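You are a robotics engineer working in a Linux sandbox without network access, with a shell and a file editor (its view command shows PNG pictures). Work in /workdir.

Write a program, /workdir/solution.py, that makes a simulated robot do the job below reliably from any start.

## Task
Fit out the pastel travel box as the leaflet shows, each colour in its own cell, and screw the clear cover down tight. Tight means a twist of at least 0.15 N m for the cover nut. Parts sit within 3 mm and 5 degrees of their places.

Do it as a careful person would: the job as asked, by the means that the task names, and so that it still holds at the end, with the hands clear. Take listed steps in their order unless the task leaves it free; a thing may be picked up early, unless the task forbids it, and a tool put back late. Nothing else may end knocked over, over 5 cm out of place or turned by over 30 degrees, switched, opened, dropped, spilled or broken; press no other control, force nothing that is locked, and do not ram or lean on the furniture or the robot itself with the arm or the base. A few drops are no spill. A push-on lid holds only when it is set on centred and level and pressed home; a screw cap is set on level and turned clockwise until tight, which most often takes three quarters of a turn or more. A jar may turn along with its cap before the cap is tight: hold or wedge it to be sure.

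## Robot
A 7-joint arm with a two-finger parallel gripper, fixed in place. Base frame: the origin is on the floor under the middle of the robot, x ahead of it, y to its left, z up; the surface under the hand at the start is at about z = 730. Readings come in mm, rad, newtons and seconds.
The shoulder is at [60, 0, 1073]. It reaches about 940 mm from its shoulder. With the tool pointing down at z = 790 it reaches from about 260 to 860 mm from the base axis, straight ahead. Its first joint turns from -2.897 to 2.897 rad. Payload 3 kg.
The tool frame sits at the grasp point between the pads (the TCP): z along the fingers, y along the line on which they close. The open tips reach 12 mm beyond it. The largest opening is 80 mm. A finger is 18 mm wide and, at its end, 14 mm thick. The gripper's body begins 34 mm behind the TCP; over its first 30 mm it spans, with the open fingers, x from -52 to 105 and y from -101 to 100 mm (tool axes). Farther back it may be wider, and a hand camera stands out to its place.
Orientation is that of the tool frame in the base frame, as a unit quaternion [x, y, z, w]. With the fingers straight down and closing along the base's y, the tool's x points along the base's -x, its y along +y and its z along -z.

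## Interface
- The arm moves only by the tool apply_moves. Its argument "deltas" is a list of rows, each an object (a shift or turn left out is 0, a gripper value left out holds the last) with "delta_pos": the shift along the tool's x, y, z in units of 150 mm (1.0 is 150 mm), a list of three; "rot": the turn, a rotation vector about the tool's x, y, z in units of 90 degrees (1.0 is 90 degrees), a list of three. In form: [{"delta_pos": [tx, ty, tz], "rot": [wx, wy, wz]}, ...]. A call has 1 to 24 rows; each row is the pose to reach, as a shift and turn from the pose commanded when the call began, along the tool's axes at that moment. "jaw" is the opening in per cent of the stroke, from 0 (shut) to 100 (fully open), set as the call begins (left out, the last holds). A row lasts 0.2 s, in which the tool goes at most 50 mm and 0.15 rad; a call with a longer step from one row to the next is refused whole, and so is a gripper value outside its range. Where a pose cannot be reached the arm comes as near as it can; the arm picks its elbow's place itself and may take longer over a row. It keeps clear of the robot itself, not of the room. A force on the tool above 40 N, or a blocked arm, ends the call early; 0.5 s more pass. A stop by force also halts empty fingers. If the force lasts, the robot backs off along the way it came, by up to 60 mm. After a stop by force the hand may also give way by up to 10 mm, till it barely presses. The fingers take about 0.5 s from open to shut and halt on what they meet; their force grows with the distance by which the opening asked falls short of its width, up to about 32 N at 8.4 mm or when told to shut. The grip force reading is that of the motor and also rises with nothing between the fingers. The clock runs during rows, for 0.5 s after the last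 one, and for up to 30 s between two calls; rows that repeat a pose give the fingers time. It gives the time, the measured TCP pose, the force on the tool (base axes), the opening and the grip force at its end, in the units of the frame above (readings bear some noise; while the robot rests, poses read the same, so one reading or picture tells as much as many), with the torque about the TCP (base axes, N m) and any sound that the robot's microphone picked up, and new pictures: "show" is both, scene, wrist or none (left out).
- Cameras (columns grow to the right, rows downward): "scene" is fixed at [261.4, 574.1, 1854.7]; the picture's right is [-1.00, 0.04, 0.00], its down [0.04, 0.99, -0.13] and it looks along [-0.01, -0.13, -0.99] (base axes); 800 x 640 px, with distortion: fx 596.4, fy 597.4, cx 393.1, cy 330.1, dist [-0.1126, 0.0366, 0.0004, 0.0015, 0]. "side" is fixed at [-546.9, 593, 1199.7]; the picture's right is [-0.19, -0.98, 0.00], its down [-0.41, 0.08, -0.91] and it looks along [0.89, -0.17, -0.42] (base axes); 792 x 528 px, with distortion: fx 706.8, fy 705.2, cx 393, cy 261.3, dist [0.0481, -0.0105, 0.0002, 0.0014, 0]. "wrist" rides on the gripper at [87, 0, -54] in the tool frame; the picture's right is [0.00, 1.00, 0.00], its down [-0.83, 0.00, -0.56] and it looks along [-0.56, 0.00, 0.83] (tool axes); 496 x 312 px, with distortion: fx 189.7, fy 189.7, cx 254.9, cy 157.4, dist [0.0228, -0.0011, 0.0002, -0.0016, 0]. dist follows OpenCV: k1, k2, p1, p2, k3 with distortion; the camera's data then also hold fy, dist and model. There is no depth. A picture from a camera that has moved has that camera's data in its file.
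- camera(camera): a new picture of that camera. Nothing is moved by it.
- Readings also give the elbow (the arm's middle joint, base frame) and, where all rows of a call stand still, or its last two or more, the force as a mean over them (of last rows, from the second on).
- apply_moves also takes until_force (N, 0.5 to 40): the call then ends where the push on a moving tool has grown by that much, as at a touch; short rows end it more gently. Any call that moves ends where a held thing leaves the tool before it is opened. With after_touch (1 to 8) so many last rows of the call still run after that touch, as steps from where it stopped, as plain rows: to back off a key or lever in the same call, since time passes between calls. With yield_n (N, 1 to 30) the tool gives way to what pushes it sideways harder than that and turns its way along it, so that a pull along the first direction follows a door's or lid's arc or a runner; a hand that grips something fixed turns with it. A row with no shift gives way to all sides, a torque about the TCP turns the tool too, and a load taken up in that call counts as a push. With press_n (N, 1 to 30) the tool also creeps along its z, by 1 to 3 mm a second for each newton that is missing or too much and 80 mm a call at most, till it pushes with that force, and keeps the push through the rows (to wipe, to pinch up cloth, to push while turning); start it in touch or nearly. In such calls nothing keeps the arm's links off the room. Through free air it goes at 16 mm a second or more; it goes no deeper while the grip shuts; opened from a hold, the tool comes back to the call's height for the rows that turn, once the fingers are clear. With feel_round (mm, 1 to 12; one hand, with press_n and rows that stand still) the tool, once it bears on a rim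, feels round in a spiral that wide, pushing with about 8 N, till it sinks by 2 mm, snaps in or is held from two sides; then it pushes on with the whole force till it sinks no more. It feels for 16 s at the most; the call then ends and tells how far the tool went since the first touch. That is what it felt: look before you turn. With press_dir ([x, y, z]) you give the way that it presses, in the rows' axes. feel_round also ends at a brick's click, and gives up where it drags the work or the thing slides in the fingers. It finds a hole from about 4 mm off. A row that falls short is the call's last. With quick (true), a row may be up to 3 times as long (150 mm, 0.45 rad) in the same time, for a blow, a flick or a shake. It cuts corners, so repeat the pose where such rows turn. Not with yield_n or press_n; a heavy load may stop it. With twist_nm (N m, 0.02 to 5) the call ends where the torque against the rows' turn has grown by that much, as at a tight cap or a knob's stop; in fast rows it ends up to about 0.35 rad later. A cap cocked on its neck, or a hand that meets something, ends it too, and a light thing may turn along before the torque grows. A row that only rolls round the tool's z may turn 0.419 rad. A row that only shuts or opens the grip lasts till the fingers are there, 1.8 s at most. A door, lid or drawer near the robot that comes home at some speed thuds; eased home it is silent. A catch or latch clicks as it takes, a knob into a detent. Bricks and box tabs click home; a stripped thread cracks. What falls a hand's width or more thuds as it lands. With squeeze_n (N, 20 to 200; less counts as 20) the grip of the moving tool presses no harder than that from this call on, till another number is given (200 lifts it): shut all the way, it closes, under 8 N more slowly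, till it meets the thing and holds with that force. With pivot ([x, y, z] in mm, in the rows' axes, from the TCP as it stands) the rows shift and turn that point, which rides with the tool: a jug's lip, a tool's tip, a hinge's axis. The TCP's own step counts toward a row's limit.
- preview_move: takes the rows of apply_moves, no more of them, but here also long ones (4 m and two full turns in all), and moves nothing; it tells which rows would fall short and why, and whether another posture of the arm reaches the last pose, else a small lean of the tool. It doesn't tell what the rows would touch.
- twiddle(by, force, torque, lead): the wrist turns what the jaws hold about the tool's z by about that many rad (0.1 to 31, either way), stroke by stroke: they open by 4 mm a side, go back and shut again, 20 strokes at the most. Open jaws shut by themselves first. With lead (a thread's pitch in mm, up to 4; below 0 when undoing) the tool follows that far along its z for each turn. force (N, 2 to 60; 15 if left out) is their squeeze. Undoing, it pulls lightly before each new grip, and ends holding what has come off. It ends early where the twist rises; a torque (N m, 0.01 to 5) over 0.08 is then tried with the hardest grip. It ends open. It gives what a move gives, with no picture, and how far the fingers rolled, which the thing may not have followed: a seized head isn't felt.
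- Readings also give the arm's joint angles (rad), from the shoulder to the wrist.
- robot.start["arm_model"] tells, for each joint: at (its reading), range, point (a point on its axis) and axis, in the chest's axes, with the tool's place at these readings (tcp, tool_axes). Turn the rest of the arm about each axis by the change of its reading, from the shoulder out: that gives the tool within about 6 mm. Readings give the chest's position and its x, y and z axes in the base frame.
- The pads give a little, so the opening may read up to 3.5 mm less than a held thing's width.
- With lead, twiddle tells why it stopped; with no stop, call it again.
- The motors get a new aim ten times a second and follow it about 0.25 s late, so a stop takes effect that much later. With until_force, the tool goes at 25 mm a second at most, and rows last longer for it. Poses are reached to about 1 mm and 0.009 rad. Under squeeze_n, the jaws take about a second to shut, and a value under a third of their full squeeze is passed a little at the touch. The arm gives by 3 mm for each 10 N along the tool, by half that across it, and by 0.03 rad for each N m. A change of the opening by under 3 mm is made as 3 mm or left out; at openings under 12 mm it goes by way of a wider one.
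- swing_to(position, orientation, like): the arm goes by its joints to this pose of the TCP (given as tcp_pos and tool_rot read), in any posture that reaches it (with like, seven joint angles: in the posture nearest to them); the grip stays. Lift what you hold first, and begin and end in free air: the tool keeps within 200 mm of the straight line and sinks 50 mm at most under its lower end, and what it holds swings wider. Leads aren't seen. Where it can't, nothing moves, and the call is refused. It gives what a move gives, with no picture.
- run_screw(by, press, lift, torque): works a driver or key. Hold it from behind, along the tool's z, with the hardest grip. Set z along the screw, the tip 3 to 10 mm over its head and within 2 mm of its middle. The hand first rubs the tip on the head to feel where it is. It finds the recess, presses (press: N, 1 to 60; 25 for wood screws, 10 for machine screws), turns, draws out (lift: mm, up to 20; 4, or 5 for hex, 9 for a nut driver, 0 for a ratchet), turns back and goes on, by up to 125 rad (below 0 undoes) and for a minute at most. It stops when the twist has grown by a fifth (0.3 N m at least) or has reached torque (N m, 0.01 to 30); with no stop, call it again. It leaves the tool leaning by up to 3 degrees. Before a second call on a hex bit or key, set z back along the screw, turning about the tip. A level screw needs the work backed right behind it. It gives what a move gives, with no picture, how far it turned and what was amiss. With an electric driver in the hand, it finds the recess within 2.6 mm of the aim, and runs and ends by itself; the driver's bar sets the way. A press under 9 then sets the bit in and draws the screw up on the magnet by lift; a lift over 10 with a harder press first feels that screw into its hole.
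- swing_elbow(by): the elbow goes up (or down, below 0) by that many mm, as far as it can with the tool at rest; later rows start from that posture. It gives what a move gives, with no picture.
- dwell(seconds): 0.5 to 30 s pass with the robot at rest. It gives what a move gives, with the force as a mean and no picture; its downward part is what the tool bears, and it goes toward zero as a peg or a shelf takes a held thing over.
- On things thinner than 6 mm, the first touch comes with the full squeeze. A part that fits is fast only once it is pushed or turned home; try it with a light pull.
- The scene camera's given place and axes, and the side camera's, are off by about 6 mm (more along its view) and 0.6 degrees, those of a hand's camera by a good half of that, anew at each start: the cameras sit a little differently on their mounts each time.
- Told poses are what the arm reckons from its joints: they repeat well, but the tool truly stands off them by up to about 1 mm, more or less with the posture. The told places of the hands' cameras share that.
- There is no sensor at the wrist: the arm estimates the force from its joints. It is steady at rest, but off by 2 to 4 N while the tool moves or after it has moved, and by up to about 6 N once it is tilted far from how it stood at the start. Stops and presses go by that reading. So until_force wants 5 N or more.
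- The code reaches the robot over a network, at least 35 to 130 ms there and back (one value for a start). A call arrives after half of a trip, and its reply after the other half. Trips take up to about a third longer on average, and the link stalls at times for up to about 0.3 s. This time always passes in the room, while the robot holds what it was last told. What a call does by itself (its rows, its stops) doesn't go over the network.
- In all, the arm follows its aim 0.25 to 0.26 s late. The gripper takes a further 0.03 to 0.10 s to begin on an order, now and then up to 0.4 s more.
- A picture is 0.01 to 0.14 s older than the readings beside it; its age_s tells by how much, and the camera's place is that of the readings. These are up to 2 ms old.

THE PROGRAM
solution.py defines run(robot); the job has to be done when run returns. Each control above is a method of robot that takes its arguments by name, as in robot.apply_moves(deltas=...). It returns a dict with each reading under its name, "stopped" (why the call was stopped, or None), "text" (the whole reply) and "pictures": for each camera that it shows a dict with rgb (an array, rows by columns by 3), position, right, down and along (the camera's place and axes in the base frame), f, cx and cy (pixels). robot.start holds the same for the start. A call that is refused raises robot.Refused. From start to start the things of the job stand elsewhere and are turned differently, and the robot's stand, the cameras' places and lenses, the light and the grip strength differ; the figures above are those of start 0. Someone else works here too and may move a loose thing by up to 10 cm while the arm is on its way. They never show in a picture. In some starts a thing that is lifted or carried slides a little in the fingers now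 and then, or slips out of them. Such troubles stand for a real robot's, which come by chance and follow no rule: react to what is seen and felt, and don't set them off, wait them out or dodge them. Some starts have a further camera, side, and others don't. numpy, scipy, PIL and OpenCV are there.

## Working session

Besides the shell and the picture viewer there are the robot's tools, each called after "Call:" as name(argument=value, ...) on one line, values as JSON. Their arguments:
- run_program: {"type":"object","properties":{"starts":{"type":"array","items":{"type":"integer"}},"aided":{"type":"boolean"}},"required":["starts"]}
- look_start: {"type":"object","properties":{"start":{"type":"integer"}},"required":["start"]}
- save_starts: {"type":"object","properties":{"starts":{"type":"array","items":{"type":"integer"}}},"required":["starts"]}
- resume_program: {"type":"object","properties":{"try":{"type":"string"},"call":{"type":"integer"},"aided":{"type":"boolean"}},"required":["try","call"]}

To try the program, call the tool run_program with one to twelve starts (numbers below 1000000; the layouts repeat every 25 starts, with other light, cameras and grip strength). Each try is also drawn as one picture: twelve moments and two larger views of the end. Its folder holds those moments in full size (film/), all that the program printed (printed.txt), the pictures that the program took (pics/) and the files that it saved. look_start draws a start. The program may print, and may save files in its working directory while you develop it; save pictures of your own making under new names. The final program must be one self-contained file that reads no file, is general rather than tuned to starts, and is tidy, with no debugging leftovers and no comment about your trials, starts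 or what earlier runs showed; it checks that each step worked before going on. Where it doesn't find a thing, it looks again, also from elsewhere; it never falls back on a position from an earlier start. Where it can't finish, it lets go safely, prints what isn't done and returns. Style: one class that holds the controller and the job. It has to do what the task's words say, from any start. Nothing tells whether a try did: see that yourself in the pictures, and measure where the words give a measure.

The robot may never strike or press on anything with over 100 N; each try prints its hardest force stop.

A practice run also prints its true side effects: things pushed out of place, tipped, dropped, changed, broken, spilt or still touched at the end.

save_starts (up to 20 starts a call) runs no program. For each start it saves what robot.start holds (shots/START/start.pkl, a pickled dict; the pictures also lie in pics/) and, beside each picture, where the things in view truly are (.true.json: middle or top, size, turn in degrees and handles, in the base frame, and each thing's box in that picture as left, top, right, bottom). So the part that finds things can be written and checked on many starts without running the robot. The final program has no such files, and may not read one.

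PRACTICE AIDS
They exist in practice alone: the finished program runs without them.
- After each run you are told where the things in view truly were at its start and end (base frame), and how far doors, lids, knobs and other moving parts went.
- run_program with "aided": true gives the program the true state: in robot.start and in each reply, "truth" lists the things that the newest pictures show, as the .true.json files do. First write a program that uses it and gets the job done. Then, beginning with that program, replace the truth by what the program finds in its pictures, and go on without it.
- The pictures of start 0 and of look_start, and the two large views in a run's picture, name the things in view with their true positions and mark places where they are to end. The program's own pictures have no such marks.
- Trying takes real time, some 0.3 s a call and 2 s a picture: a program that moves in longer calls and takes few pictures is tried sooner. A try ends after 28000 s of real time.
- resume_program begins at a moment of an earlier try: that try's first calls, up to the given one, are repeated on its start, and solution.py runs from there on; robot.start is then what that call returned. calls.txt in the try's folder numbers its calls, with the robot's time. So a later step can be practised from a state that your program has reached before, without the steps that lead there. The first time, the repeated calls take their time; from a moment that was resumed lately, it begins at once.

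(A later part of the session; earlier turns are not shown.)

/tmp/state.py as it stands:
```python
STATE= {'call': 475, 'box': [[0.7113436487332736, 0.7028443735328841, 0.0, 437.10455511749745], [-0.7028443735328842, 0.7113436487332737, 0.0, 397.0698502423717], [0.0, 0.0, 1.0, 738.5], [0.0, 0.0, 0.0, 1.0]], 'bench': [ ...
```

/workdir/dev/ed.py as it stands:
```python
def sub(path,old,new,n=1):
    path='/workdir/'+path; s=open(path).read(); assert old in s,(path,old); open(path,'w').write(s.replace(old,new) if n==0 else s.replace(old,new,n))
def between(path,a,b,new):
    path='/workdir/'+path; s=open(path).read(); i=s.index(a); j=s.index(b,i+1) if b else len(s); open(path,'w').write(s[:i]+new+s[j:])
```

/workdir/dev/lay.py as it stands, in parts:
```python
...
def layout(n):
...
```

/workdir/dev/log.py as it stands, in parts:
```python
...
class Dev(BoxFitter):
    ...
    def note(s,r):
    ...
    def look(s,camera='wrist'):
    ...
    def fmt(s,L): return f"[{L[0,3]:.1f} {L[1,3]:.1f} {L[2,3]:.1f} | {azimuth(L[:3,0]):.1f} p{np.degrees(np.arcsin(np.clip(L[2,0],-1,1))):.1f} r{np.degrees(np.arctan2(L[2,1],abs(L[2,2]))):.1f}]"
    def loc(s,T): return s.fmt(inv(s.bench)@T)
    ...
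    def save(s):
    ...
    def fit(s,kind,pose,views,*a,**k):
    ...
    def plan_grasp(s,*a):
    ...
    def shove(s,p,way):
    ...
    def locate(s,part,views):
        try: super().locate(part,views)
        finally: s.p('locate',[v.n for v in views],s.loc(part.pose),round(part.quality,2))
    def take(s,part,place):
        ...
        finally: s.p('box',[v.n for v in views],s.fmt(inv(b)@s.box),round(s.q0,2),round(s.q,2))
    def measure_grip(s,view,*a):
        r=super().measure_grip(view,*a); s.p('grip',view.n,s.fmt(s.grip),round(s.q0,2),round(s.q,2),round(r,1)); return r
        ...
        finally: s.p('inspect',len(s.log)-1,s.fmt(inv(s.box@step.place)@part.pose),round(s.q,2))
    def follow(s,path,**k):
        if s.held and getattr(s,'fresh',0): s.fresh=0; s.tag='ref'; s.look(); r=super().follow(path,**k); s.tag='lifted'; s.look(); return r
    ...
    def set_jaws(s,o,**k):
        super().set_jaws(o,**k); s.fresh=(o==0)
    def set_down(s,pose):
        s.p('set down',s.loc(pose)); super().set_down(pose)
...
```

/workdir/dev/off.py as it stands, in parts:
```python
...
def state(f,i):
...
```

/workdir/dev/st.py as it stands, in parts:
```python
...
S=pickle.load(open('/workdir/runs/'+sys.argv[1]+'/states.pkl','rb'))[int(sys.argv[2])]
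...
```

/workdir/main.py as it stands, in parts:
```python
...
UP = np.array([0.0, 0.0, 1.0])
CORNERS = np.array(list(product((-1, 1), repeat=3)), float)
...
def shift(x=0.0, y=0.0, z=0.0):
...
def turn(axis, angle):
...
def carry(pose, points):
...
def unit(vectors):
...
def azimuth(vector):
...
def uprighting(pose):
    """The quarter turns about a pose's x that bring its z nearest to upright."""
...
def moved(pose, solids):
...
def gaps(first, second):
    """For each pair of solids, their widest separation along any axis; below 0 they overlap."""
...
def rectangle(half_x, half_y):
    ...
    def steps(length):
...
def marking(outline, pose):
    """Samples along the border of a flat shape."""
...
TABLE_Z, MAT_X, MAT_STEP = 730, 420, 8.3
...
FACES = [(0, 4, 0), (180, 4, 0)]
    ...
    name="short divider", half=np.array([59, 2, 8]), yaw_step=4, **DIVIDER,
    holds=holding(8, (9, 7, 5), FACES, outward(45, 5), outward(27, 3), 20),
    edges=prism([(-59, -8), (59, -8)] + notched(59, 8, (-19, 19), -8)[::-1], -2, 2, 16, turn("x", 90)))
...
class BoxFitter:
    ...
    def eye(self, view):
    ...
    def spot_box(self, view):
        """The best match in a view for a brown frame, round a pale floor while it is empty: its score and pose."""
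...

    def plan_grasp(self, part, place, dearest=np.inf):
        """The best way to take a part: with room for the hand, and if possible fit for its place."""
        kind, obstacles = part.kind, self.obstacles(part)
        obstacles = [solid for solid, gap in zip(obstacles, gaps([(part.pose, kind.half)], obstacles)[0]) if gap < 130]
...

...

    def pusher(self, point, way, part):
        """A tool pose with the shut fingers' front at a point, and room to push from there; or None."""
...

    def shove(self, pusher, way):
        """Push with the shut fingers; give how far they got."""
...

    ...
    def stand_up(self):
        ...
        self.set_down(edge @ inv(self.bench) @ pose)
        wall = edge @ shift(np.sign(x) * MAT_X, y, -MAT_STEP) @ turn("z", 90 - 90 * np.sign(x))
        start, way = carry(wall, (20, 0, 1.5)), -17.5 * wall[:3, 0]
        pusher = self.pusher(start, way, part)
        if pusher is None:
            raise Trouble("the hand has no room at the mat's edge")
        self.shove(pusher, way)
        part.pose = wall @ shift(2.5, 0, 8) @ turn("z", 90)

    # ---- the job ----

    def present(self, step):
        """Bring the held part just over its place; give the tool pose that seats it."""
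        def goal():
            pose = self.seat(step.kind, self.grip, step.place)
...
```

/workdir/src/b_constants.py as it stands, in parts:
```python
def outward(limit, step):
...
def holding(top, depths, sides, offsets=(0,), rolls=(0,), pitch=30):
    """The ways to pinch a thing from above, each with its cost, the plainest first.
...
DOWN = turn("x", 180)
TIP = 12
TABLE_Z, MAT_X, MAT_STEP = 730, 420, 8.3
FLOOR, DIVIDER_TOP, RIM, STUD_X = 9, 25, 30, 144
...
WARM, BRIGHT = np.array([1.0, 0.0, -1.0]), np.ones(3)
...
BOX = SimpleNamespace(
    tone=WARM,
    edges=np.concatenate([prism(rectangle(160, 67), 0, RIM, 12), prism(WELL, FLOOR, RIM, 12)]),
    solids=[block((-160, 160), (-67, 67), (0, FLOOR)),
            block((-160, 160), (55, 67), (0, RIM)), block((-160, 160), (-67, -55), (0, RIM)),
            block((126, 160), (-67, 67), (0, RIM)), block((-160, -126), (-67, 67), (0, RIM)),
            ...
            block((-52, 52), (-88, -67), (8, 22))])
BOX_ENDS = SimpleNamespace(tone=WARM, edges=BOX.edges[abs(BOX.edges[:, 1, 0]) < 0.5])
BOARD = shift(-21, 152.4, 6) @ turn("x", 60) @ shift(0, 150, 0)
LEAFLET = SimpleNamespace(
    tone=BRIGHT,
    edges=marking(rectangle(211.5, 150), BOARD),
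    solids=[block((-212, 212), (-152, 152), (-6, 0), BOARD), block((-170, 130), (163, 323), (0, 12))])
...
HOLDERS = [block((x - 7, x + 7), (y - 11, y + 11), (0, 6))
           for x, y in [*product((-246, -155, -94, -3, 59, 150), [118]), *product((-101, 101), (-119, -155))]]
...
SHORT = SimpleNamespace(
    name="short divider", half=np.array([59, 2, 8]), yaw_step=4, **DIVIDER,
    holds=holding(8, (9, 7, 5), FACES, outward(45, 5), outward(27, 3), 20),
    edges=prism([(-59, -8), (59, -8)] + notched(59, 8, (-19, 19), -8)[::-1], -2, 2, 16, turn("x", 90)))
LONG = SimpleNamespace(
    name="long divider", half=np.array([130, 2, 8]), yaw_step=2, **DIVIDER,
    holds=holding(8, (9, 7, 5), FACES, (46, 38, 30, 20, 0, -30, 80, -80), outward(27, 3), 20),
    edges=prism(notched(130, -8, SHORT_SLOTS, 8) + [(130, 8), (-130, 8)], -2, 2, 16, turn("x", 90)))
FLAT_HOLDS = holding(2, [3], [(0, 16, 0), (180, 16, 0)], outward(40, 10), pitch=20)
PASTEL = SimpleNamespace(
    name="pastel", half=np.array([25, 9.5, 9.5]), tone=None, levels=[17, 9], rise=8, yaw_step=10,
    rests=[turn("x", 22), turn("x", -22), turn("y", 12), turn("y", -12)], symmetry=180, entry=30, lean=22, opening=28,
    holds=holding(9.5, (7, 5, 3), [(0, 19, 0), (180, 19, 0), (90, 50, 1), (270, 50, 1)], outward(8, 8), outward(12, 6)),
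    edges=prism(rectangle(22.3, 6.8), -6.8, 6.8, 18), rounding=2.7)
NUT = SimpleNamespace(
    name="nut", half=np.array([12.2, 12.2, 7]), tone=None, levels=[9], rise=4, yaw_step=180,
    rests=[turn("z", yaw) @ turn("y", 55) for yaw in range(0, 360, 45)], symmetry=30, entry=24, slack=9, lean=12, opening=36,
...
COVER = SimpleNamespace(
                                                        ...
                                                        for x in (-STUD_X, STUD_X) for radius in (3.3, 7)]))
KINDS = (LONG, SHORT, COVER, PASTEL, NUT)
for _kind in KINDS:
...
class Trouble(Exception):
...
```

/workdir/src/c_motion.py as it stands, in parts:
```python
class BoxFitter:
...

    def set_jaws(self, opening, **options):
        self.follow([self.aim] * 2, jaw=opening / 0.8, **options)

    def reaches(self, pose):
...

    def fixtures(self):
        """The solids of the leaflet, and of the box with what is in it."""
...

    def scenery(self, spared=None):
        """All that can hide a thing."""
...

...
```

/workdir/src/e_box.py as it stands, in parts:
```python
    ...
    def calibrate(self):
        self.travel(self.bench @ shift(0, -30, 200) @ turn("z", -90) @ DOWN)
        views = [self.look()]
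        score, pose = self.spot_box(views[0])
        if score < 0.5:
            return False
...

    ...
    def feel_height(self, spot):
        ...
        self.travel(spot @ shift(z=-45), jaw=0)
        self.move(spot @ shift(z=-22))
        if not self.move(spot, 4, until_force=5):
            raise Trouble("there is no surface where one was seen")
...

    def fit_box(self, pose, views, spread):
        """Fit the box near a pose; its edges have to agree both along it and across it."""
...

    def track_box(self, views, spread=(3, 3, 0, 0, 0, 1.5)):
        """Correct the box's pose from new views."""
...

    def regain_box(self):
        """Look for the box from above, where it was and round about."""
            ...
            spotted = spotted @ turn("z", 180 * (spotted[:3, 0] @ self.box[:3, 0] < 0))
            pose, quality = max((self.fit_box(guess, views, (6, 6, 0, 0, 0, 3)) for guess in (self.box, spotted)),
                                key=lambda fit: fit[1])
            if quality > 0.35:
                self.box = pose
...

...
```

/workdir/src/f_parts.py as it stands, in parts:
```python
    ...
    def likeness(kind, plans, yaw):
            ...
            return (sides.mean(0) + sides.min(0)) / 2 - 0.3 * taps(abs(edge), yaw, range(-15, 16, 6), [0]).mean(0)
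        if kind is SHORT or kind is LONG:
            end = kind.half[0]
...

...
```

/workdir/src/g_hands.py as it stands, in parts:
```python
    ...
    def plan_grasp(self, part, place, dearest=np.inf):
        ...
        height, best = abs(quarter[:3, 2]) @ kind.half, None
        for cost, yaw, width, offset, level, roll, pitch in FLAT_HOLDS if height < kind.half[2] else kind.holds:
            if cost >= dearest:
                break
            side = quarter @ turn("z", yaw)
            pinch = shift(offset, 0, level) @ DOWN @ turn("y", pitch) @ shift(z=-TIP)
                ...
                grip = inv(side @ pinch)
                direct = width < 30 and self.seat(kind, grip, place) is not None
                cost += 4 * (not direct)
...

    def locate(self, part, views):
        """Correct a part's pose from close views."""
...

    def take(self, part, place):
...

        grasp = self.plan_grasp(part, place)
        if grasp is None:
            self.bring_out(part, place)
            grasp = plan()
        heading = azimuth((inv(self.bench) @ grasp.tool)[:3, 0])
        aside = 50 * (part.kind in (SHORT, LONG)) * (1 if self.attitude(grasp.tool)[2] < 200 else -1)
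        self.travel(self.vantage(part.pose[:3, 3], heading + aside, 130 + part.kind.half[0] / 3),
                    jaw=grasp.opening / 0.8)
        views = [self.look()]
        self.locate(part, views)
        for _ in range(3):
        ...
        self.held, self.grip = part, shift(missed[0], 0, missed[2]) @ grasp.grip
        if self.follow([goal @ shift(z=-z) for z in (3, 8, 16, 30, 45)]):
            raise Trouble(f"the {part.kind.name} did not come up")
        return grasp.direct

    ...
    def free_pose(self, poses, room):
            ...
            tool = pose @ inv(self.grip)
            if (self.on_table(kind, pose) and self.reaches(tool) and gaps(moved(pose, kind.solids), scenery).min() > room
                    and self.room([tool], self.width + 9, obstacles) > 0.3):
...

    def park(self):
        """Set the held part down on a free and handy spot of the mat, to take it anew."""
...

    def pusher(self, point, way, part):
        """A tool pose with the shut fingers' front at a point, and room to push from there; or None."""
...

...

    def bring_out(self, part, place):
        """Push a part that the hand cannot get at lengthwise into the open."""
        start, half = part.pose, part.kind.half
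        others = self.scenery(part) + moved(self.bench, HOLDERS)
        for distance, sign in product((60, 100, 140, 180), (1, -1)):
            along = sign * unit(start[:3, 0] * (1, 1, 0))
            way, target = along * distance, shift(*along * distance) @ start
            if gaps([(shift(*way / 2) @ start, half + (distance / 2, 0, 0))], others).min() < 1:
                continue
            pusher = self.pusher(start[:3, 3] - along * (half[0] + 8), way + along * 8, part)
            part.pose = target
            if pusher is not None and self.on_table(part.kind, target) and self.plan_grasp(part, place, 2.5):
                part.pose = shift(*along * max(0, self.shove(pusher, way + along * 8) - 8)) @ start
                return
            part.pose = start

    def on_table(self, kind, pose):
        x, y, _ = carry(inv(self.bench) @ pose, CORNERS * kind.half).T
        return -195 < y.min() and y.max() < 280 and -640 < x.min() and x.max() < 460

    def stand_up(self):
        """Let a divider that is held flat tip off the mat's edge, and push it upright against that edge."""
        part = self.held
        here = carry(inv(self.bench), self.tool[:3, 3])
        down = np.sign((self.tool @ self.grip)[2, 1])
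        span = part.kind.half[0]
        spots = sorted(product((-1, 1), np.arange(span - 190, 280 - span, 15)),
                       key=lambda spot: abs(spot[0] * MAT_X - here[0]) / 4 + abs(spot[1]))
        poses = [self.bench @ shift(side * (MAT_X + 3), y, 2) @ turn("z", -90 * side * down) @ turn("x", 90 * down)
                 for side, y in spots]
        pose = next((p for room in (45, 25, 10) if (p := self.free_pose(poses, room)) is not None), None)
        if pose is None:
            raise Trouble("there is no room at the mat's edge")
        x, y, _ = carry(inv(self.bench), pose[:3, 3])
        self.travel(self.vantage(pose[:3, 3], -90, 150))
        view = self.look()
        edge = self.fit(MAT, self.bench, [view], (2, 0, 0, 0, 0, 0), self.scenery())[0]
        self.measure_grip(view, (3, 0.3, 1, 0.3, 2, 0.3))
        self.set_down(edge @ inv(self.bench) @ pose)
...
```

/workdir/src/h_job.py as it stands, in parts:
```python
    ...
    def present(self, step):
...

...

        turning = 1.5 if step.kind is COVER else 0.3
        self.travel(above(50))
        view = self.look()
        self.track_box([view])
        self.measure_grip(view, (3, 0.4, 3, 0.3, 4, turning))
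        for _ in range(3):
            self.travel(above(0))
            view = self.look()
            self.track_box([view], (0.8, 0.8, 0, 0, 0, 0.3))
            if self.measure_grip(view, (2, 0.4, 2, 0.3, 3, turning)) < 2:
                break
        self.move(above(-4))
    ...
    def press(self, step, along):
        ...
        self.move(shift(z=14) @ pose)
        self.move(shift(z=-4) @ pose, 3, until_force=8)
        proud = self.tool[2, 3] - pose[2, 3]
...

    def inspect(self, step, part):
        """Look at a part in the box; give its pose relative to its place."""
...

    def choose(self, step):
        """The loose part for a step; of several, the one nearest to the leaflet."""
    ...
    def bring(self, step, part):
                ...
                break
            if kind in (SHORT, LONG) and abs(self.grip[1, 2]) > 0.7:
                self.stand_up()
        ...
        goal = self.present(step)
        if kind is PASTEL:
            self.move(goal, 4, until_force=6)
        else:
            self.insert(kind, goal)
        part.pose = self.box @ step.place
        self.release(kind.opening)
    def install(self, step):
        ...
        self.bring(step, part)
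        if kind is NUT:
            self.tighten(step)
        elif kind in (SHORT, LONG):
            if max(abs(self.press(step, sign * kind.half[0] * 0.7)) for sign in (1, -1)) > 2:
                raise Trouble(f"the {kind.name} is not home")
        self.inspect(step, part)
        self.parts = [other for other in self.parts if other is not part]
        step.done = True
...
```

```bash
cd /workdir && python - <<'E'
import sys; sys.path.insert(0,'dev')
from ed import *
sub('src/b_constants.py','BOX_ENDS = SimpleNamespace(tone=WARM, edges=BOX.edges[abs(BOX.edges[:, 1, 0]) < 0.5])\n','')
sub('src/b_constants.py','FLAT_HOLDS = holding(2, [3], [(0, 16, 0), (180, 16, 0)], outward(40, 10), pitch=20)','FLAT_HOLDS = holding(2, (5, 3), [(0, 16, 0), (180, 16, 0)], outward(50, 10))')
between('src/e_box.py','    def fit_box(','    def regain_box','''    def fit_box(self, pose, view, spread):
        """Fit the box with its dividers near a pose; the edges have to agree both along it and across it."""
        edges = [marking(rectangle(step.kind.half[0] - 5, 2), step.place @ shift(z=8))
                 for step in self.steps if step.done and step.kind in DIVIDERS]
        x, y, z = abs(BOX.edges[:, 0]).T
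        edges = np.concatenate(edges + [BOX.edges[(x > 159) | (y > 66) | (z == RIM)]]) if edges else BOX.edges
        solids = moved(pose, self.contents())
        solids += moved(self.tool @ self.grip, self.held.kind.solids) if self.held else []
        whole, across = (SimpleNamespace(tone=WARM, edges=e) for e in (edges, edges[abs(edges[:, 1, 0]) < 0.5]))
        pose, quality = self.fit(whole, pose, [view], (spread, spread, 0, 0, 0, spread / 2), solids, 40 * spread)
        return pose, min(quality, self.fit(across, pose, [view], (0.3, 0.3, 0, 0, 0, 0), solids, 1)[1])

    def watch_box(self, stand, spread=3, **options):
        """Look from a pose that depends on the box and correct the box's pose, searching for it if it is gone."""
        for again in (False, True):
            if again:
                self.regain_box()
            self.travel(stand(), **options)
            view = self.look()
            pose, quality = self.fit_box(self.box, view, spread)
            if quality > 0.3:
                self.box = pose
                break
        return view

''')
sub('src/e_box.py','''            views = [self.look()]
            spotted = self.spot_box(views[0])[1]
''','''            view = self.look()
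            spotted = self.spot_box(view)[1]
''')
sub('src/e_box.py','''            pose, quality = max((self.fit_box(guess, views, (6, 6, 0, 0, 0, 3)) for guess in (self.box, spotted)),
                                key=lambda fit: fit[1])
''','''            pose, quality = max((self.fit_box(guess, view, 6) for guess in (self.box, spotted)), key=lambda f: f[1])
''')
sub('src/e_box.py','''        self.move(spot @ shift(z=-22))
        if not self.move(spot, 4, until_force=5):''','''        self.move(spot @ shift(z=-22))
        if not self.move(spot, 2, until_force=5):''')
sub('src/b_constants.py','KINDS = (LONG, SHORT, COVER, PASTEL, NUT)','DIVIDERS, KINDS = (SHORT, LONG), (LONG, SHORT, COVER, PASTEL, NUT)')
for p in ('f_parts','g_hands','h_job'): sub(f'src/{p}.py','in (SHORT, LONG)','in DIVIDERS',0)
sub('src/f_parts.py','if kind is SHORT or kind is LONG:','if kind in DIVIDERS:')
between('src/c_motion.py','    def fixtures(','    def scenery','''    def contents(self):
        """The solids of the box and of the parts fitted so far, in the box's frame."""
        return BOX.solids + [solid for step in self.steps if step.done for solid in moved(step.place, step.kind.solids)]

    def fixtures(self):
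        return moved(self.bench, LEAFLET.solids) + moved(self.box, self.contents())

''')
sub('src/c_motion.py','''        self.follow([self.aim] * 2, jaw=opening / 0.8, **options)
''','''        """Work the fingers; a stop by force halts them, so they are told again."""
        for _ in range(3):
            if not self.follow([self.aim] * 2, jaw=opening / 0.8):
                return
''')
sub('src/c_motion.py','def set_jaws(self, opening, **options):','def set_jaws(self, opening):')
# hands
sub('src/g_hands.py','''        for cost, yaw, width, offset, level, roll, pitch in FLAT_HOLDS if height < kind.half[2] else kind.holds:
            if cost >= dearest:
                break
''','''        flat = height < kind.half[2]
        for cost, yaw, width, offset, level, roll, pitch in FLAT_HOLDS if flat else kind.holds:
            if cost >= dearest:
                break
            level += 9 * abs(np.sin(np.radians(pitch))) * flat
''')
sub('src/g_hands.py','direct = width < 30 and self.seat(kind, grip, place) is not None','square = not flat and width < 30 and not (roll and kind is PASTEL)\n                direct = square and self.seat(kind, grip, place) is not None')
sub('src/g_hands.py','''        grasp = self.plan_grasp(part, place)
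        if grasp is None:
            self.bring_out(part, place)
            grasp = plan()
''','''        grasp = plan()
''')
between('src/g_hands.py','    def park(','    def pusher','''    def park(self, shunned=None):
        """Set the held part down on a free and handy spot of the mat, or else where it was taken from."""
        kind = self.held.kind
        now = self.tool @ self.grip
        quarter = uprighting(now) if kind in DIVIDERS else np.eye(4)
        height, heading = abs(quarter[:3, 2]) @ kind.half, azimuth((inv(self.bench) @ now)[:3, 0])
        here = carry(inv(self.bench), now[:3, 3])[:2]
        spots = sorted(product(range(-380, 381, 20), range(-170, 61, 20)),
                       key=lambda spot: norm(spot) + norm(spot - here) / 2)
        spots = [self.bench @ shift(x, y, height) for x, y in spots]
        spots = [spot for spot in spots if shunned is None or norm((spot - shunned.pose)[:3, 3]) > 200]
        for room in (30, 18, 6):
            poses = (spot @ turn("z", heading + yaw) @ inv(quarter) for spot, yaw in product(spots, outward(180, 30)))
            pose = self.free_pose((p for p in poses if self.lies_within(kind, p, -MAT_X + 15, MAT_X - 15)), room)
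            if pose is not None:
                return self.set_down(pose)
        return self.set_down(self.held.pose)

''')
sub('src/g_hands.py','''            if (self.on_table(kind, pose) and self.reaches(tool) and gaps''','''            if (self.lies_within(kind, pose) and self.reaches(tool) and gaps''')
between('src/g_hands.py','    def bring_out(','    def stand_up','''    def bring_out(self, part, place):
        """Push a part lengthwise into the open; tell whether there was a way."""
        start, half = part.pose, part.kind.half
        others = self.scenery(part) + moved(self.bench, HOLDERS)
        for distance, sign in product((60, 100, 140, 180, 220), (1, -1)):
            along = sign * unit(start[:3, 0] * (1, 1, 0))
            way, target = along * distance, shift(*along * distance) @ start
            if gaps([(shift(*way / 2) @ start, half + (distance / 2, 0, 0))], others).min() < 1:
                continue
            pusher = self.pusher(start[:3, 3] - along * (half[0] + 8), way + along * 8, part)
            part.pose = target
            if pusher is not None and self.lies_within(part.kind, target) and self.plan_grasp(part, place, 2.5):
                part.pose = shift(*along * max(0, self.shove(pusher, way + along * 8) - 8)) @ start
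                return True
            part.pose = start
        return False

    def make_way(self, part, place):
        """See to it that the hand can get at a part, by pushing it or by moving its neighbours aside."""
        for _ in range(4):
            if self.plan_grasp(part, place):
                return
            self.locate(part, [self.view_part(part, -90)])
            if self.plan_grasp(part, place) or self.bring_out(part, place):
                continue
            neighbours = sorted((other for other in self.parts if other is not part and other.kind in (PASTEL, NUT)),
                                key=lambda other: gaps([(other.pose, other.kind.half)], [(part.pose, part.kind.half)]))
            other = next((other for other in neighbours[:3] if self.plan_grasp(other, place)), None)
            if other is None:
                return
            self.take(other, place)
            self.park(part)

    def lies_within(self, kind, pose, left=-640, right=460):
        x, y, _ = carry(inv(self.bench) @ pose, CORNERS * kind.half).T
        return -195 < y.min() and y.max() < 280 and left < x.min() and x.max() < right

''')
sub('src/g_hands.py','''        self.travel(self.vantage(part.pose[:3, 3], heading + aside, 130 + part.kind.half[0] / 3),
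                    jaw=grasp.opening / 0.8)
        views = [self.look()]
''','''        views = [self.view_part(part, heading + aside)]
''')
sub('src/g_hands.py','    def locate(self','''    def view_part(self, part, yaw):
        self.travel(self.vantage(part.pose[:3, 3], yaw, 130 + part.kind.half[0] / 3), jaw=50)
        return self.look()

    def locate(self''')
sub('src/g_hands.py','''        if self.follow([goal @ shift(z=-z) for z in (3, 8, 16, 30, 45)]):
''','''        if self.follow([goal @ shift(z=-z) for z in (3, 8, 16, 30, 45)], jaw=0) or self.width < 1.5:
''')
# job
sub('src/h_job.py','''        self.travel(above(50))
        view = self.look()
        self.track_box([view])
        self.measure_grip(view, (3, 0.4, 3, 0.3, 4, turning))
        for _ in range(3):
            self.travel(above(0))
            view = self.look()
            self.track_box([view], (0.8, 0.8, 0, 0, 0, 0.3))
            if self.measure_grip(view, (2, 0.4, 2, 0.3, 3, turning)) < 2:
''','''        self.measure_grip(self.watch_box(lambda: above(50)), (3, 0.4, 3, 0.3, 4, turning))
        for _ in range(3):
            if self.measure_grip(self.watch_box(lambda: above(0), 1), (2, 0.4, 2, 0.3, 3, turning)) < 2:
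''')
between('src/h_job.py','    def inspect(','    def choose','''    def view_place(self, step):
        yaw = azimuth((inv(self.bench) @ self.aim)[:3, 0])
        return self.watch_box(lambda: self.vantage((self.box @ step.place)[:3, 3], yaw, 110 + step.kind.half[0] / 2))

    def deviation(self, step, view):
        """A part's pose relative to its place."""
        hiding = [solid for solid in self.fixtures() if norm((solid[0] - self.box @ step.place)[:3, 3]) > 1]
        turning = min(4, 120 / step.kind.half[0])
        pose, quality = self.fit(step.kind, self.box @ step.place, [view], (3, 3, 0.5, 0.3, 0.3, turning), hiding)
        if quality < 0.27:
            raise Trouble(f"the {step.kind.name} is not in its place")
        return inv(self.box @ step.place) @ pose

    def align(self, step):
        """Check a pastel in its cell, and draw it to the middle under the finger tips if it lies off."""
        for distance, angle in ((1.7, 3), (1.7, 3), (2, 3.5), (2.4, 4)):
            error = self.deviation(step, self.view_place(step))
            if norm(error[:2, 3]) < distance and abs(azimuth(error[:3, 0])) < angle:
                return
            top = self.box @ step.place @ shift(z=9.5)
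            tools = [turn("z", yaw) @ DOWN @ shift(z=-TIP) for yaw in (90, 270)]
            tool = min(tools, key=lambda t: abs(self.attitude(top @ t)[2] - 225))
            start = top @ shift(*error[:2, 3]) @ turn("z", azimuth(error[:3, 0])) @ tool
            self.travel(shift(z=28) @ start, jaw=0)
            self.move(shift(z=10) @ start)
            self.move(shift(z=-3) @ start, 2, until_force=5)
            sunk = shift(z=self.tool[2, 3] - start[2, 3] - 2.5)
            self.follow([sunk @ start] * 2 + self.line(sunk @ start, sunk @ top @ tool, 1) + [sunk @ top @ tool] * 2)
            self.rise(28)
        raise Trouble(f"the {step.colour} pastel does not lie straight")

    def tighten(self, step):
        """Turn a nut on its stud down till it is tight."""
        def over(height):
            bearing = self.attitude(self.box @ step.place @ DOWN)[1]
            return shift(*carry(self.box @ step.place, UP * height)) @ turn("z", bearing + 180) @ DOWN

        proud = 5
        for _ in range(8):
            view = self.watch_box(lambda: over(55), 4, jaw=NUT.opening / 0.8)
            nut, quality = self.fit(NUT, self.box @ step.place @ shift(z=proud), [view], (0.3, 0.3, 3, 0, 0, 0))
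            if quality < 0.3:
                raise Trouble("the nut is not on its stud")
            proud = (nut - self.box @ step.place)[2, 3]
            self.move(over(30))
            self.move(over(max(proud, 0) + 8.5), 5, until_force=8)
            reply = self.note(self.robot.twiddle(by=25, force=15, torque=0.22, lead=1))
            self.aim = self.tool.copy()
            self.rise(45)
            if "twist" in (reply["stopped"] or "") and abs(reply["fingers rolled"]) < 1.5 and proud < 2:
                return
        raise Trouble("the nut does not get tight")

''')
sub('src/h_job.py','''        for _ in range(3):
            if self.take(part, step.place):''','''        for _ in range(4):
            self.make_way(part, step.place)
            if self.take(part, step.place):''')
sub('src/h_job.py','''        self.inspect(step, part)
''','''        if kind is PASTEL:
            self.align(step)
        elif norm(self.deviation(step, self.view_place(step))[:3, 3]) > 3:
            raise Trouble(f"the {kind.name} is not in its place")
''')
sub('src/h_job.py','''        if kind is NUT:
            self.tighten(step)
        elif kind in DIVIDERS:
            if max(abs(self.press(step, sign * kind.half[0] * 0.7)) for sign in (1, -1)) > 2:
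                raise Trouble(f"the {kind.name} is not home")
''','''        if kind is NUT:
            self.tighten(step)
        if kind in DIVIDERS and max(abs(self.press(step, sign * kind.half[0] * 0.7)) for sign in (1, -1)) > 2:
            raise Trouble(f"the {kind.name} is not home")
''')
sub('src/h_job.py','self.move(shift(z=-4) @ pose, 3, until_force=8)','self.move(shift(z=-4) @ pose, 2.5, until_force=8)')
# dev
between('dev/log.py','    def track_box(','    def measure_grip','''    def fit_box(s,pose,view,spread):
        p,q=super().fit_box(pose,view,spread); s.p('box',[view.n],s.fmt(inv(s.box)@p),round(s.q0,2),round(s.q,2),'LOW'*int(q<.3)); return p,q
''')
between('dev/log.py','    def inspect(','    def follow','''    def deviation(s,step,view):
        s.tag='inspect'; r=np.eye(4)
        try: r=super().deviation(step,view); return r
        finally: s.p('inspect',view.n,s.fmt(r),round(s.q,2))
    def restore(s,S):
        s.box,s.bench,s.lens,s.white,s.aim=(np.array(S[k]) for k in ('box','bench','lens','white','aim'))
        for t,d in zip(s.steps,S['done']): t.done=d
        s.parts=[SimpleNamespace(kind=[k for k in KINDS if k.name==n][0],colour=c,pose=np.array(p),quality=q) for n,c,p,q in S['parts']]
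''')
between('dev/log.py','    def follow(','    def set_down','')
sub('dev/log.py',"s.p('locate',[v.n for v in views],s.loc(part.pose),round(part.quality,2))","s.p('locate',[v.n for v in views],part.colour or '',s.loc(part.pose),round(part.quality,2))")
E
cat > dev/x9.py <<'E'

def run(robot):
    s=Dev(robot); s.restore(STATE)
    try: JOB(s)
    except Exception: s.p(traceback.format_exc()); print('failed')
    finally: s.save()
E
cat > dev/rs.sh <<'E'
#!/bin/bash
# rs.sh run index 'python statements using s'
cd /workdir; python dev/st.py $1 $2 > /tmp/state.py; printf 'def JOB(s):\n    %s\n' "$3" >> /tmp/state.py; dev/mk.sh dev/log.py /tmp/state.py dev/x9.py; python -c "import solution"
E
chmod +x dev/rs.sh; dev/rs.sh 023_start6 7 's.align(s.steps[6])'
```

```text
call 252 done 7
```

Call:
resume_program(try="023_start6", call=252)

```text
start 6: the program ran to its end; ended at 337 s after 9 calls; force stops 0; side effects: none; picture: runs/024_start6/film.png
truly, at the start (base frame, mm): pastel travel box middle [598.0, 24.0, 764.0], turned -89.0 degrees; short divider middle [751.0, 358.0, 747.0], turned -115.0 degrees; short divider middle [724.0, 75.0, 747.0], turned -89.0 degrees; short divider middle [707.0, -116.0, 747.0], turned 98.0 degrees; long divider middle [452.0, 21.0, 747.0], turned -89.0 degrees; long divider middle [488.0, 22.0, 747.0], turned -89.0 degrees; jumbo pastel middle [431.0, 353.0, 748.0], turned -119.0 degrees; jumbo pastel middle [422.0, 278.0, 748.0], turned -89.0 degrees; jumbo pastel middle [588.0, 318.0, 748.0], turned -55.0 degrees; jumbo pastel middle [458.0, 280.0, 748.0], turned 84.0 degrees; jumbo pastel middle [512.0, 398.0, 748.0], turned -116.0 degrees; jumbo pastel middle [641.0, 318.0, 748.0], turned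 -92.0 degrees; jumbo pastel middle [501.0, 538.0, 739.0], turned -10.0 degrees; jumbo pastel middle [675.0, 329.0, 748.0], turned 93.0 degrees; jumbo pastel middle [581.0, 413.0, 748.0], turned 75.0 degrees; jumbo pastel middle [699.0, 247.0, 748.0], turned 171.0 degrees
truly, at the end (base frame, mm): pastel travel box middle [598.0, 24.0, 764.0], turned -89.0 degrees; short divider middle [609.0, -39.0, 755.0], turned -179.0 degrees; short divider middle [607.0, 89.0, 755.0], turned 1.0 degrees; short divider middle [608.0, 24.0, 755.0], turned -179.0 degrees; long divider middle [589.0, 24.0, 755.0], turned -89.0 degrees; long divider middle [627.0, 25.0, 755.0], turned -89.0 degrees; jumbo pastel middle [644.0, 121.0, 756.0], turned -89.0 degrees; jumbo pastel middle [646.0, 57.0, 756.0], turned -89.0 degrees; jumbo pastel middle [588.0, 318.0, 748.0], turned -55.0 degrees; jumbo pastel middle [458.0, 280.0, 748.0], turned 84.0 degrees; jumbo pastel middle [512.0, 398.0, 748.0], turned -116.0 degrees; jumbo pastel middle [641.0, 318.0, 748.0], turned -92.0 degrees; jumbo pastel middle [501.0, 538.0, 739.0], turned -10.0 degrees; jumbo pastel middle [675.0, 329.0, 748.0], turned 93.0 degrees; jumbo pastel middle [581.0, 413.0, 748.0], turned 75.0 degrees; jumbo pastel middle [699.0, 247.0, 748.0], turned 171.0 degrees
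```

```bash
cd /workdir && cat > dev/last.sh <<'E'
#!/bin/bash
d=$(ls -d /workdir/runs/* | tail -1); echo $d; sed 's/stopped in row \([0-9]*\): the force on the tool changed.*/row \1/; s/^.\{12\}//' $d/dbg.txt | grep -v "${1:-XXX}" | cut -c1-140 | head -${2:-60}
E
chmod +x dev/last.sh; dev/last.sh; dev/rs.sh 023_start5 2 's.install(s.steps[2])'
```

```text
/workdir/runs/024_start6
 box [0] [-0.2 -0.0 0.0 | 0.1 p0.0 r0.0] 0.6 0.66 
 inspect 0 [0.1 -3.9 -0.2 | -0.6 p0.0 r0.0] 0.77
 STOP [-31.6 34.1 40.0 | -90.7 p-0.0 r0.1] F [ 0.2  0.9 -0.1] w 0.0 row 7
 box [1] [-0.3 0.2 0.0 | -0.0 p0.0 r0.0] 0.63 0.68 
 inspect 1 [-0.1 0.9 -0.2 | 0.0 p0.0 r-0.0] 0.74call 127 done 2
```

Call:
resume_program(try="023_start5", call=127)

```text
start 5: the program ran to its end; ended at 254 s after 61 calls; force stops 0; side effects: none; picture: runs/025_start5/film.png
truly, at the start (base frame, mm): pastel travel box middle [590.0, 63.0, 764.0], turned -89.0 degrees; short divider middle [725.0, 497.0, 739.0], turned -24.0 degrees; short divider middle [711.0, 372.0, 747.0], turned -58.0 degrees; short divider middle [720.0, -39.0, 747.0], turned -89.0 degrees; long divider middle [445.0, 60.0, 747.0], turned -89.0 degrees; long divider middle [481.0, 61.0, 747.0], turned -89.0 degrees; jumbo pastel middle [575.0, 356.0, 748.0], turned -90.0 degrees; jumbo pastel middle [462.0, 594.0, 739.0], turned -115.0 degrees; jumbo pastel middle [575.0, 261.0, 748.0], turned -128.0 degrees; jumbo pastel middle [424.0, 423.0, 748.0], turned -69.0 degrees; jumbo pastel middle [502.0, 258.0, 748.0], turned 21.0 degrees; jumbo pastel middle [634.0, 357.0, 748.0], turned -92.0 degrees; jumbo pastel middle [476.0, 528.0, 739.0], turned -142.0 degrees; jumbo pastel middle [661.0, 268.0,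 748.0], turned -155.0 degrees; jumbo pastel middle [524.0, 323.0, 748.0], turned 9.0 degrees; jumbo pastel middle [640.0, 408.0, 748.0], turned 172.0 degrees
truly, at the end (base frame, mm): pastel travel box middle [590.0, 63.0, 764.0], turned -89.0 degrees; short divider middle [725.0, 497.0, 739.0], turned -24.0 degrees; short divider middle [600.0, 63.0, 755.0], turned 1.0 degrees; short divider middle [599.0, 127.0, 755.0], turned 1.0 degrees; long divider middle [445.0, 60.0, 747.0], turned -89.0 degrees; long divider middle [481.0, 61.0, 747.0], turned -89.0 degrees; jumbo pastel middle [575.0, 356.0, 748.0], turned -90.0 degrees; jumbo pastel middle [462.0, 594.0, 739.0], turned -115.0 degrees; jumbo pastel middle [575.0, 261.0, 748.0], turned -128.0 degrees; jumbo pastel middle [424.0, 423.0, 748.0], turned -69.0 degrees; jumbo pastel middle [502.0, 258.0, 748.0], turned 21.0 degrees; jumbo pastel middle [445.0, 340.0, 748.0], turned -63.0 degrees; jumbo pastel middle [476.0, 528.0, 739.0], turned -142.0 degrees; jumbo pastel middle [661.0, 268.0, 748.0], turned -155.0 degrees; jumbo pastel middle [524.0, 323.0, 748.0], turned 9.0 degrees; jumbo pastel middle [428.0, 259.0, 748.0], turned 112.0 degrees
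failed
```

```bash
cd /workdir && dev/last.sh
```

```text
/workdir/runs/025_start5
 == 2 short divider real 0
   no grasp [-431.4 132.2 0.8 | 64.6 p4.9 r-86.3] 0.1
   locate [0]  [-431.9 132.3 0.1 | 64.7 p4.8 r-83.7] 0.59
   no grasp [-431.9 132.3 0.1 | 64.7 p4.8 r-83.7] 0.1
   locate [1] brown [-515.6 2.8 1.1 | 76.3 p0.0 r0.0] 0.7
   locate [1, 2] brown [-515.7 3.0 1.1 | 76.1 p0.0 r0.0] 0.68
   take [-516.1 0.8 15.4 | -103.7 p-10.0 r0.0] gap 10.4 cost 0.8 direct True t 0.0 w 18.2 [0.8 -0.0 13.9 | 180.0 p10.0 r0.0]
   set down [-320.0 -90.0 9.5 | 76.3 p0.0 r0.0]
   STOP [-319.5 -91.5 23.9 | -103.4 p-10.0 r-0.0] F [ 3.9 -1.3  1.8] w 18.2 row 5
   no grasp [-431.9 132.3 0.1 | 64.7 p4.8 r-83.7] 0.1
   locate [3]  [-432.1 132.4 0.0 | 64.5 p5.0 r-82.6] 0.59
   no grasp [-432.1 132.4 0.0 | 64.5 p5.0 r-82.6] 0.1
   locate [4] grey [-344.0 45.2 9.3 | 80.8 p-0.0 r0.1] 0.59
   locate [4, 5] grey [-344.0 45.5 9.7 | 80.8 p-0.0 r0.1] 0.44
   take [-344.0 45.2 23.8 | -9.2 p-0.1 r0.0] gap 11.8 cost 5.0 direct False t 0.8 w 49.1 [0.5 -0.0 14.9 | -90.0 p-0.0 r0.0]
   set down [-200.0 -170.0 9.5 | 20.8 p0.0 r0.0]
   STOP [-199.0 -169.2 23.7 | -68.9 p0.2 r-0.1] F [ 0.9 -2.5  1.6] w 49.1 row 5
   no grasp [-432.1 132.4 0.0 | 64.5 p5.0 r-82.6] 0.1
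   locate [6]  [-432.2 132.5 0.0 | 64.4 p5.4 r-82.1] 0.6
   no grasp [-432.2 132.5 0.0 | 64.4 p5.4 r-82.1] 0.1
   no grasp [-406.3 186.7 0.0 | 64.4 p5.4 r-82.1] 0.0
   locate [7] black [-391.5 -55.8 9.5 | 105.9 p0.0 r-0.0] 0.85
   locate [7, 8] black [-391.4 -55.7 9.6 | 105.9 p0.0 r0.0] 0.75
   take [-391.5 -55.8 24.0 | -74.1 p-0.0 r-0.0] gap 12.0 cost 0.0 direct True t 0.0 w 18.2 [-0.2 -0.0 14.7 | 180.0 p0.0 r0.0]
   set down [-380.0 -70.0 9.5 | 105.8 p0.0 r0.0]
   STOP [-379.1 -71.0 23.9 | -73.9 p0.1 r0.1] F [ 0.4 -0.2  2.2] w 18.2 row 5
   no grasp [-432.2 132.5 0.0 | 64.4 p5.4 r-82.1] 0.1
   locate [9]  [-432.2 132.8 -0.1 | 64.6 p5.0 r-81.2] 0.61
   no grasp [-432.2 132.8 -0.1 | 64.6 p5.0 r-81.2] 0.1
   no grasp [-406.4 187.0 -0.1 | 64.6 p5.0 r-81.2] 0.0
   locate [10] teal [-293.4 39.2 9.4 | -3.8 p0.0 r0.0] 0.83
   locate [10, 11] teal [-293.5 39.6 9.7 | -3.3 p-0.0 r0.0] 0.64
   take [-293.4 39.2 23.9 | -3.8 p0.0 r-0.0] gap 11.9 cost 0.0 direct True t 0.0 w 18.2 [-0.1 -0.0 14.9 | 0.0 p0.0 r-0.0]
   set down [-280.0 -150.0 9.5 | 26.6 p0.0 r0.0]
   STOP [-278.6 -150.0 24.3 | 26.7 p-0.2 r-0.0] F [ 0.3 -0.7  1.5] w 18.2 row 5
   no grasp [-432.2 132.8 -0.1 | 64.6 p5.0 r-81.2] 0.1
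   take [-293.4 39.2 23.9 | -3.8 p0.0 r-0.0] gap 11.9 cost 0.0 direct True t 0.1 w 27.2 
   TROUBLE the hand cannot get at the short divider
 Traceback (most recent call last):
tion.py", line 1342, in run
(s)
^^^
tion.py", line 1338, in JOB
l(s.steps[2])
~^^^^^^^^^^^^
tion.py", line 1321, in install
er().install(step)
~~~~~~~~~~~~^^^^^^
tion.py", line 1210, in install
ng(step, part)
~~^^^^^^^^^^^^
tion.py", line 1192, in bring
take(part, step.place):
~~~~^^^^^^^^^^^^^^^^^^
tion.py", line 1298, in take
urn super().take(part,place)
    ~~~~~~~~~~~~^^^^^^^^^^^^
tion.py", line 902, in take
plan()
tion.py", line 899, in plan
```

```bash
cd /workdir && cat > /tmp/t.py <<'E'
import sys; sys.path.insert(0,'/workdir/dev')
from lay import *
import main
def show(f,p,holds):
    old=SHORT.holds; SHORT.holds=holds; g=f.plan_grasp(p,f.steps[0].place); SHORT.holds=old
    print(g and (round(g.cost,1),g.direct,round(g.gap,1),loc(f,g.tool),fmt(g.grip)))
H=holding(8,(9,7,5),FACES,outward(55,5),outward(30,3),50)
f=layout(12)
for p in f.parts: print(p.kind.name,loc(f,p.pose)) if carry(inv(f.bench),p.pose[:3,3])[1]>60 else 0
p=[p for p in f.parts if p.kind is SHORT and carry(inv(f.bench),p.pose[:3,3])[1]>150][0]
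print(carry(inv(f.bench),f.shoulder))
f.parts=[q for q in f.parts if q.kind is PASTEL or q is p]; show(f,p,H)
for n in (8,11,14,20):
    f=layout(n); p=[p for p in f.parts if p.kind is SHORT and 80<carry(inv(f.bench),p.pose[:3,3])[1]<100][0]
    print(n,[loc(f,q.pose)[:16] for q in f.parts if q.kind is PASTEL and carry(inv(f.bench),q.pose[:3,3])[1]>40]); show(f,p,H)
E
timeout 560 python /tmp/t.py
```

```text
short divider [-287.1 185.2 8.0 | -49.0 p0.0 r0.0]
short divider [-48.8 118.0 8.0 | 0.0 p0.0 r0.0]
short divider [103.9 118.0 8.0 | 0.0 p0.0 r0.0]
pastel [-242.5 88.3 9.5 | 149.0 p0.0 r0.0]
pastel [-370.5 100.3 9.5 | -99.0 p0.0 r0.0]
pastel [-448.3 104.6 1.2 | -78.0 p0.0 r0.0]
[  12.  -594.7  334.6]
(np.float64(12.2), False, np.float64(0.5), '[-252.7 136.8 21.5 | -43.6 p-19.3 r-15.9]', '[-50.7 -0.0 33.6 | -0.0 p-20.0 r-0.0]')
8 ['[-213.7 64.5 9.5', '[-279.3 152.6 9.', '[-347.0 127.6 9.']
None
11 ['[-302.5 134.3 9.', '[-298.7 68.2 9.5', '[-228.3 92.0 9.5']
None
14 ['[-284.3 77.7 9.5', '[-389.6 88.3 9.5']
None
20 ['[-204.7 113.8 9.', '[-277.4 163.1 9.']
None
```

```bash
cd /workdir && python - <<'E'
import sys; sys.path.insert(0,'dev')
from ed import *
sub('src/b_constants.py','holds=holding(8, (9, 7, 5), FACES, outward(45, 5), outward(27, 3), 20),','holds=holding(8, (9, 7, 5, 3), FACES, outward(50, 10) + [55, -55], outward(27, 3)),')
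between('src/g_hands.py','    def pusher(','    def make_way','''    def fingertip(self, paths, obstacles, yaws):
        """The pose, relative to a frame, that rests the shut fingers on it and can follow it along a path; or None."""
        for pitch, yaw in product(outward(40, 10), yaws):
            pose = turn("z", yaw) @ DOWN @ turn("y", pitch) @ shift(9 * np.sign(pitch), 0, -TIP)
            tools = [frame @ pose for frame in paths]
            if all(map(self.reaches, tools)) and self.room(tools + [shift(z=28) @ tools[0]], 0, obstacles) > 1:
                return pose
        return None

    def drag(self, start, goal):
        """Press lightly on a part with the shut fingers at one tool pose, and take it along to another."""
        self.travel(shift(z=28) @ start, jaw=0)
        self.move(shift(z=10) @ start)
        self.move(shift(z=-4) @ start, 2, until_force=5)
        sunk = shift(z=self.tool[2, 3] - start[2, 3] - 2.5)
        step = np.clip(norm((goal - start)[:3, 3]) / 8, 1, 6)
        self.follow([sunk @ start] * 2 + self.line(sunk @ start, sunk @ goal, step) + [sunk @ goal] * 2)
        self.rise(28)

    def bring_out(self, part, place):
        """Drag a part to where the hand can take it, a standing divider lengthwise; tell whether there was a way."""
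        kind, start = part.kind, part.pose
        standing = kind in DIVIDERS and abs(start[2, 2]) > 0.7
        middle, half = moved(start, kind.solids)[-1]
        top = shift(*middle[:3, 3] + UP * min(half / (abs(middle[2, :3]) + 1e-6))) @ turn("z", azimuth(start[:3, 0]))
        obstacles = self.obstacles(part)
        allowed = np.minimum(1, gaps(moved(start, kind.solids), obstacles).min(0) - 1)
        for distance, angle in product((30, 60, 100, 140, 180, 220), range(0, 360, 180 if standing else 45)):
            ways = [shift(*(top @ turn("z", angle))[:3, 0] * t) for t in np.linspace(0, distance, 12)]
            lane = [solid for way in ways for solid in moved(way @ start, kind.solids)]
            if (gaps(lane, obstacles).min(0) < allowed).any() or not self.lies_within(kind, ways[-1] @ start):
                continue
            touch = self.fingertip([way @ top for way in ways], obstacles, range(0, 360, 90 if standing else 30))
            target = SimpleNamespace(kind=kind, pose=ways[-1] @ start)
            if touch is not None and self.plan_grasp(target, place, 3 if standing else 6, obstacles):
                self.drag(top @ touch, ways[-1] @ top @ touch)
                part.pose = target.pose
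                return True
        return False

''')
sub('src/g_hands.py','def plan_grasp(self, part, place, dearest=np.inf):','def plan_grasp(self, part, place, dearest=np.inf, obstacles=None):')
sub('src/g_hands.py','kind, obstacles = part.kind, self.obstacles(part)','kind, obstacles = part.kind, obstacles or self.obstacles(part)')
between('src/g_hands.py','    def make_way(','    def lies_within','''    def make_way(self, part, place):
        """See to it that the hand can get at a part, by dragging it or by moving small neighbours aside."""
        def distance(other):
            return gaps([(other.pose, other.kind.half)], [(part.pose, part.kind.half)]).min()

        for _ in range(5):
            if self.plan_grasp(part, place):
                return
            self.locate(part, [self.view_part(part, -90)])
            if self.bring_out(part, place):
                continue
            neighbours = [other for other in sorted(self.parts, key=distance) if other is not part
                          and other.kind in (PASTEL, NUT) and distance(other) < 130 and self.plan_grasp(other, place)]
            if not neighbours:
                return
            self.take(neighbours[0], place)
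            self.park(part)

''')
between('src/g_hands.py','        wall = edge @','','''        wall = edge @ shift(np.sign(x) * MAT_X, y, -MAT_STEP) @ turn("z", 90 - 90 * np.sign(x))
        start, goal = wall @ shift(33, 0, 1.6), wall @ shift(11.5, 0, 1.6)
        touch = self.fingertip([start, wall @ shift(13, 0, 1.6)], self.obstacles(part), (0, 180))
        if touch is None:
            raise Trouble("the hand has no room at the mat's edge")
        self.travel(shift(z=35) @ start @ touch, jaw=0)
        self.move(start @ touch, 4, until_force=6)
        self.move(goal @ touch, 2, until_force=7)
        self.move(start @ touch, 4)
        self.rise(35)
        part.pose = wall @ shift(2.5, 0, 8) @ turn("z", 90)

''')
between('src/h_job.py','            top = self.box @ step.place @ shift(z=9.5)','        raise Trouble(f"the {step.colour} pastel','''            top = self.box @ step.place @ shift(z=9.5)
            start = top @ shift(*error[:2, 3]) @ turn("z", azimuth(error[:3, 0]))
            touch = self.fingertip([shift(z=3.5) @ top], self.fixtures(), (90, 270))
            self.drag(start @ touch, top @ touch)
''')
between('dev/log.py','    def shove(','    def locate','''    def drag(s,a,b):
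        s.p('drag',s.loc(a),'->',s.loc(b)); return super().drag(a,b)
''')
sub('dev/x9.py',"s.p(traceback.format_exc())","s.p(traceback.format_exc()[-300:].replace('\\n','\\n'+' '*12))")
E
sed -i 's/def fingertip(self, paths,/def fingertip(self, path,/; s/for frame in paths\]/for frame in path]/' src/g_hands.py
python - <<'E'
import sys; sys.path.insert(0,'/workdir'); 
import subprocess; subprocess.run('/workdir/dev/mk.sh')
from main import *
for pitch in (20,-20):
    pose = DOWN @ turn("y", pitch) @ shift(9 * np.sign(pitch), 0, -TIP)
    print(carry(pose,[(9,0,12),(-9,0,12)]).round(1))
E
```

```text
[[16.9  0.   6.2]
 [ 0.   0.   0. ]]
[[  0.    0.    0. ]
 [-16.9   0.    6.2]]
```

```bash
cd /workdir && python - <<'E'
import sys; sys.path.insert(0,'dev')
from ed import *
sub('src/h_job.py','''shift(z=3.5) @ top], self.fixtures(), (90, 270))
''','''shift(z=1.5) @ top], self.fixtures(), (90, 270))
            if touch is None:
                break
''')
sub('src/g_hands.py','key=lambda spot: abs(spot[0] * MAT_X - here[0]) / 4 + abs(spot[1]))','key=lambda spot: abs(spot[0] * MAT_X - here[0]) / 4 + abs(spot[1] + 60))')
E
dev/rs.sh 023_start5 2 's.install(s.steps[2])'
```

```text
call 127 done 2
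```

Call:
resume_program(try="023_start5", call=127)

```text
start 5: the program ran to its end; ended at 222 s after 28 calls; force stops 0; side effects: none; picture: runs/026_start5/film.png
truly, at the start (base frame, mm): pastel travel box middle [590.0, 63.0, 764.0], turned -89.0 degrees; short divider middle [725.0, 497.0, 739.0], turned -24.0 degrees; short divider middle [711.0, 372.0, 747.0], turned -58.0 degrees; short divider middle [720.0, -39.0, 747.0], turned -89.0 degrees; long divider middle [445.0, 60.0, 747.0], turned -89.0 degrees; long divider middle [481.0, 61.0, 747.0], turned -89.0 degrees; jumbo pastel middle [575.0, 356.0, 748.0], turned -90.0 degrees; jumbo pastel middle [462.0, 594.0, 739.0], turned -115.0 degrees; jumbo pastel middle [575.0, 261.0, 748.0], turned -128.0 degrees; jumbo pastel middle [424.0, 423.0, 748.0], turned -69.0 degrees; jumbo pastel middle [502.0, 258.0, 748.0], turned 21.0 degrees; jumbo pastel middle [634.0, 357.0, 748.0], turned -92.0 degrees; jumbo pastel middle [476.0, 528.0, 739.0], turned -142.0 degrees; jumbo pastel middle [661.0, 268.0, 748.0], turned -155.0 degrees; jumbo pastel middle [524.0, 323.0, 748.0], turned 9.0 degrees; jumbo pastel middle [640.0, 408.0, 748.0], turned 172.0 degrees
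truly, at the end (base frame, mm): pastel travel box middle [590.0, 63.0, 764.0], turned -89.0 degrees; short divider middle [719.0, 506.0, 737.0], turned -24.0 degrees; short divider middle [600.0, 63.0, 755.0], turned 1.0 degrees; short divider middle [599.0, 127.0, 755.0], turned 1.0 degrees; long divider middle [445.0, 60.0, 747.0], turned -89.0 degrees; long divider middle [481.0, 61.0, 747.0], turned -89.0 degrees; jumbo pastel middle [575.0, 356.0, 748.0], turned -90.0 degrees; jumbo pastel middle [462.0, 594.0, 739.0], turned -115.0 degrees; jumbo pastel middle [575.0, 261.0, 748.0], turned -128.0 degrees; jumbo pastel middle [424.0, 423.0, 748.0], turned -69.0 degrees; jumbo pastel middle [502.0, 258.0, 748.0], turned 21.0 degrees; jumbo pastel middle [634.0, 357.0, 748.0], turned -92.0 degrees; jumbo pastel middle [476.0, 528.0, 739.0], turned -142.0 degrees; jumbo pastel middle [661.0, 268.0, 748.0], turned -155.0 degrees; jumbo pastel middle [524.0, 323.0, 748.0], turned 9.0 degrees; jumbo pastel middle [640.0, 408.0, 748.0], turned 172.0 degrees
failed
```

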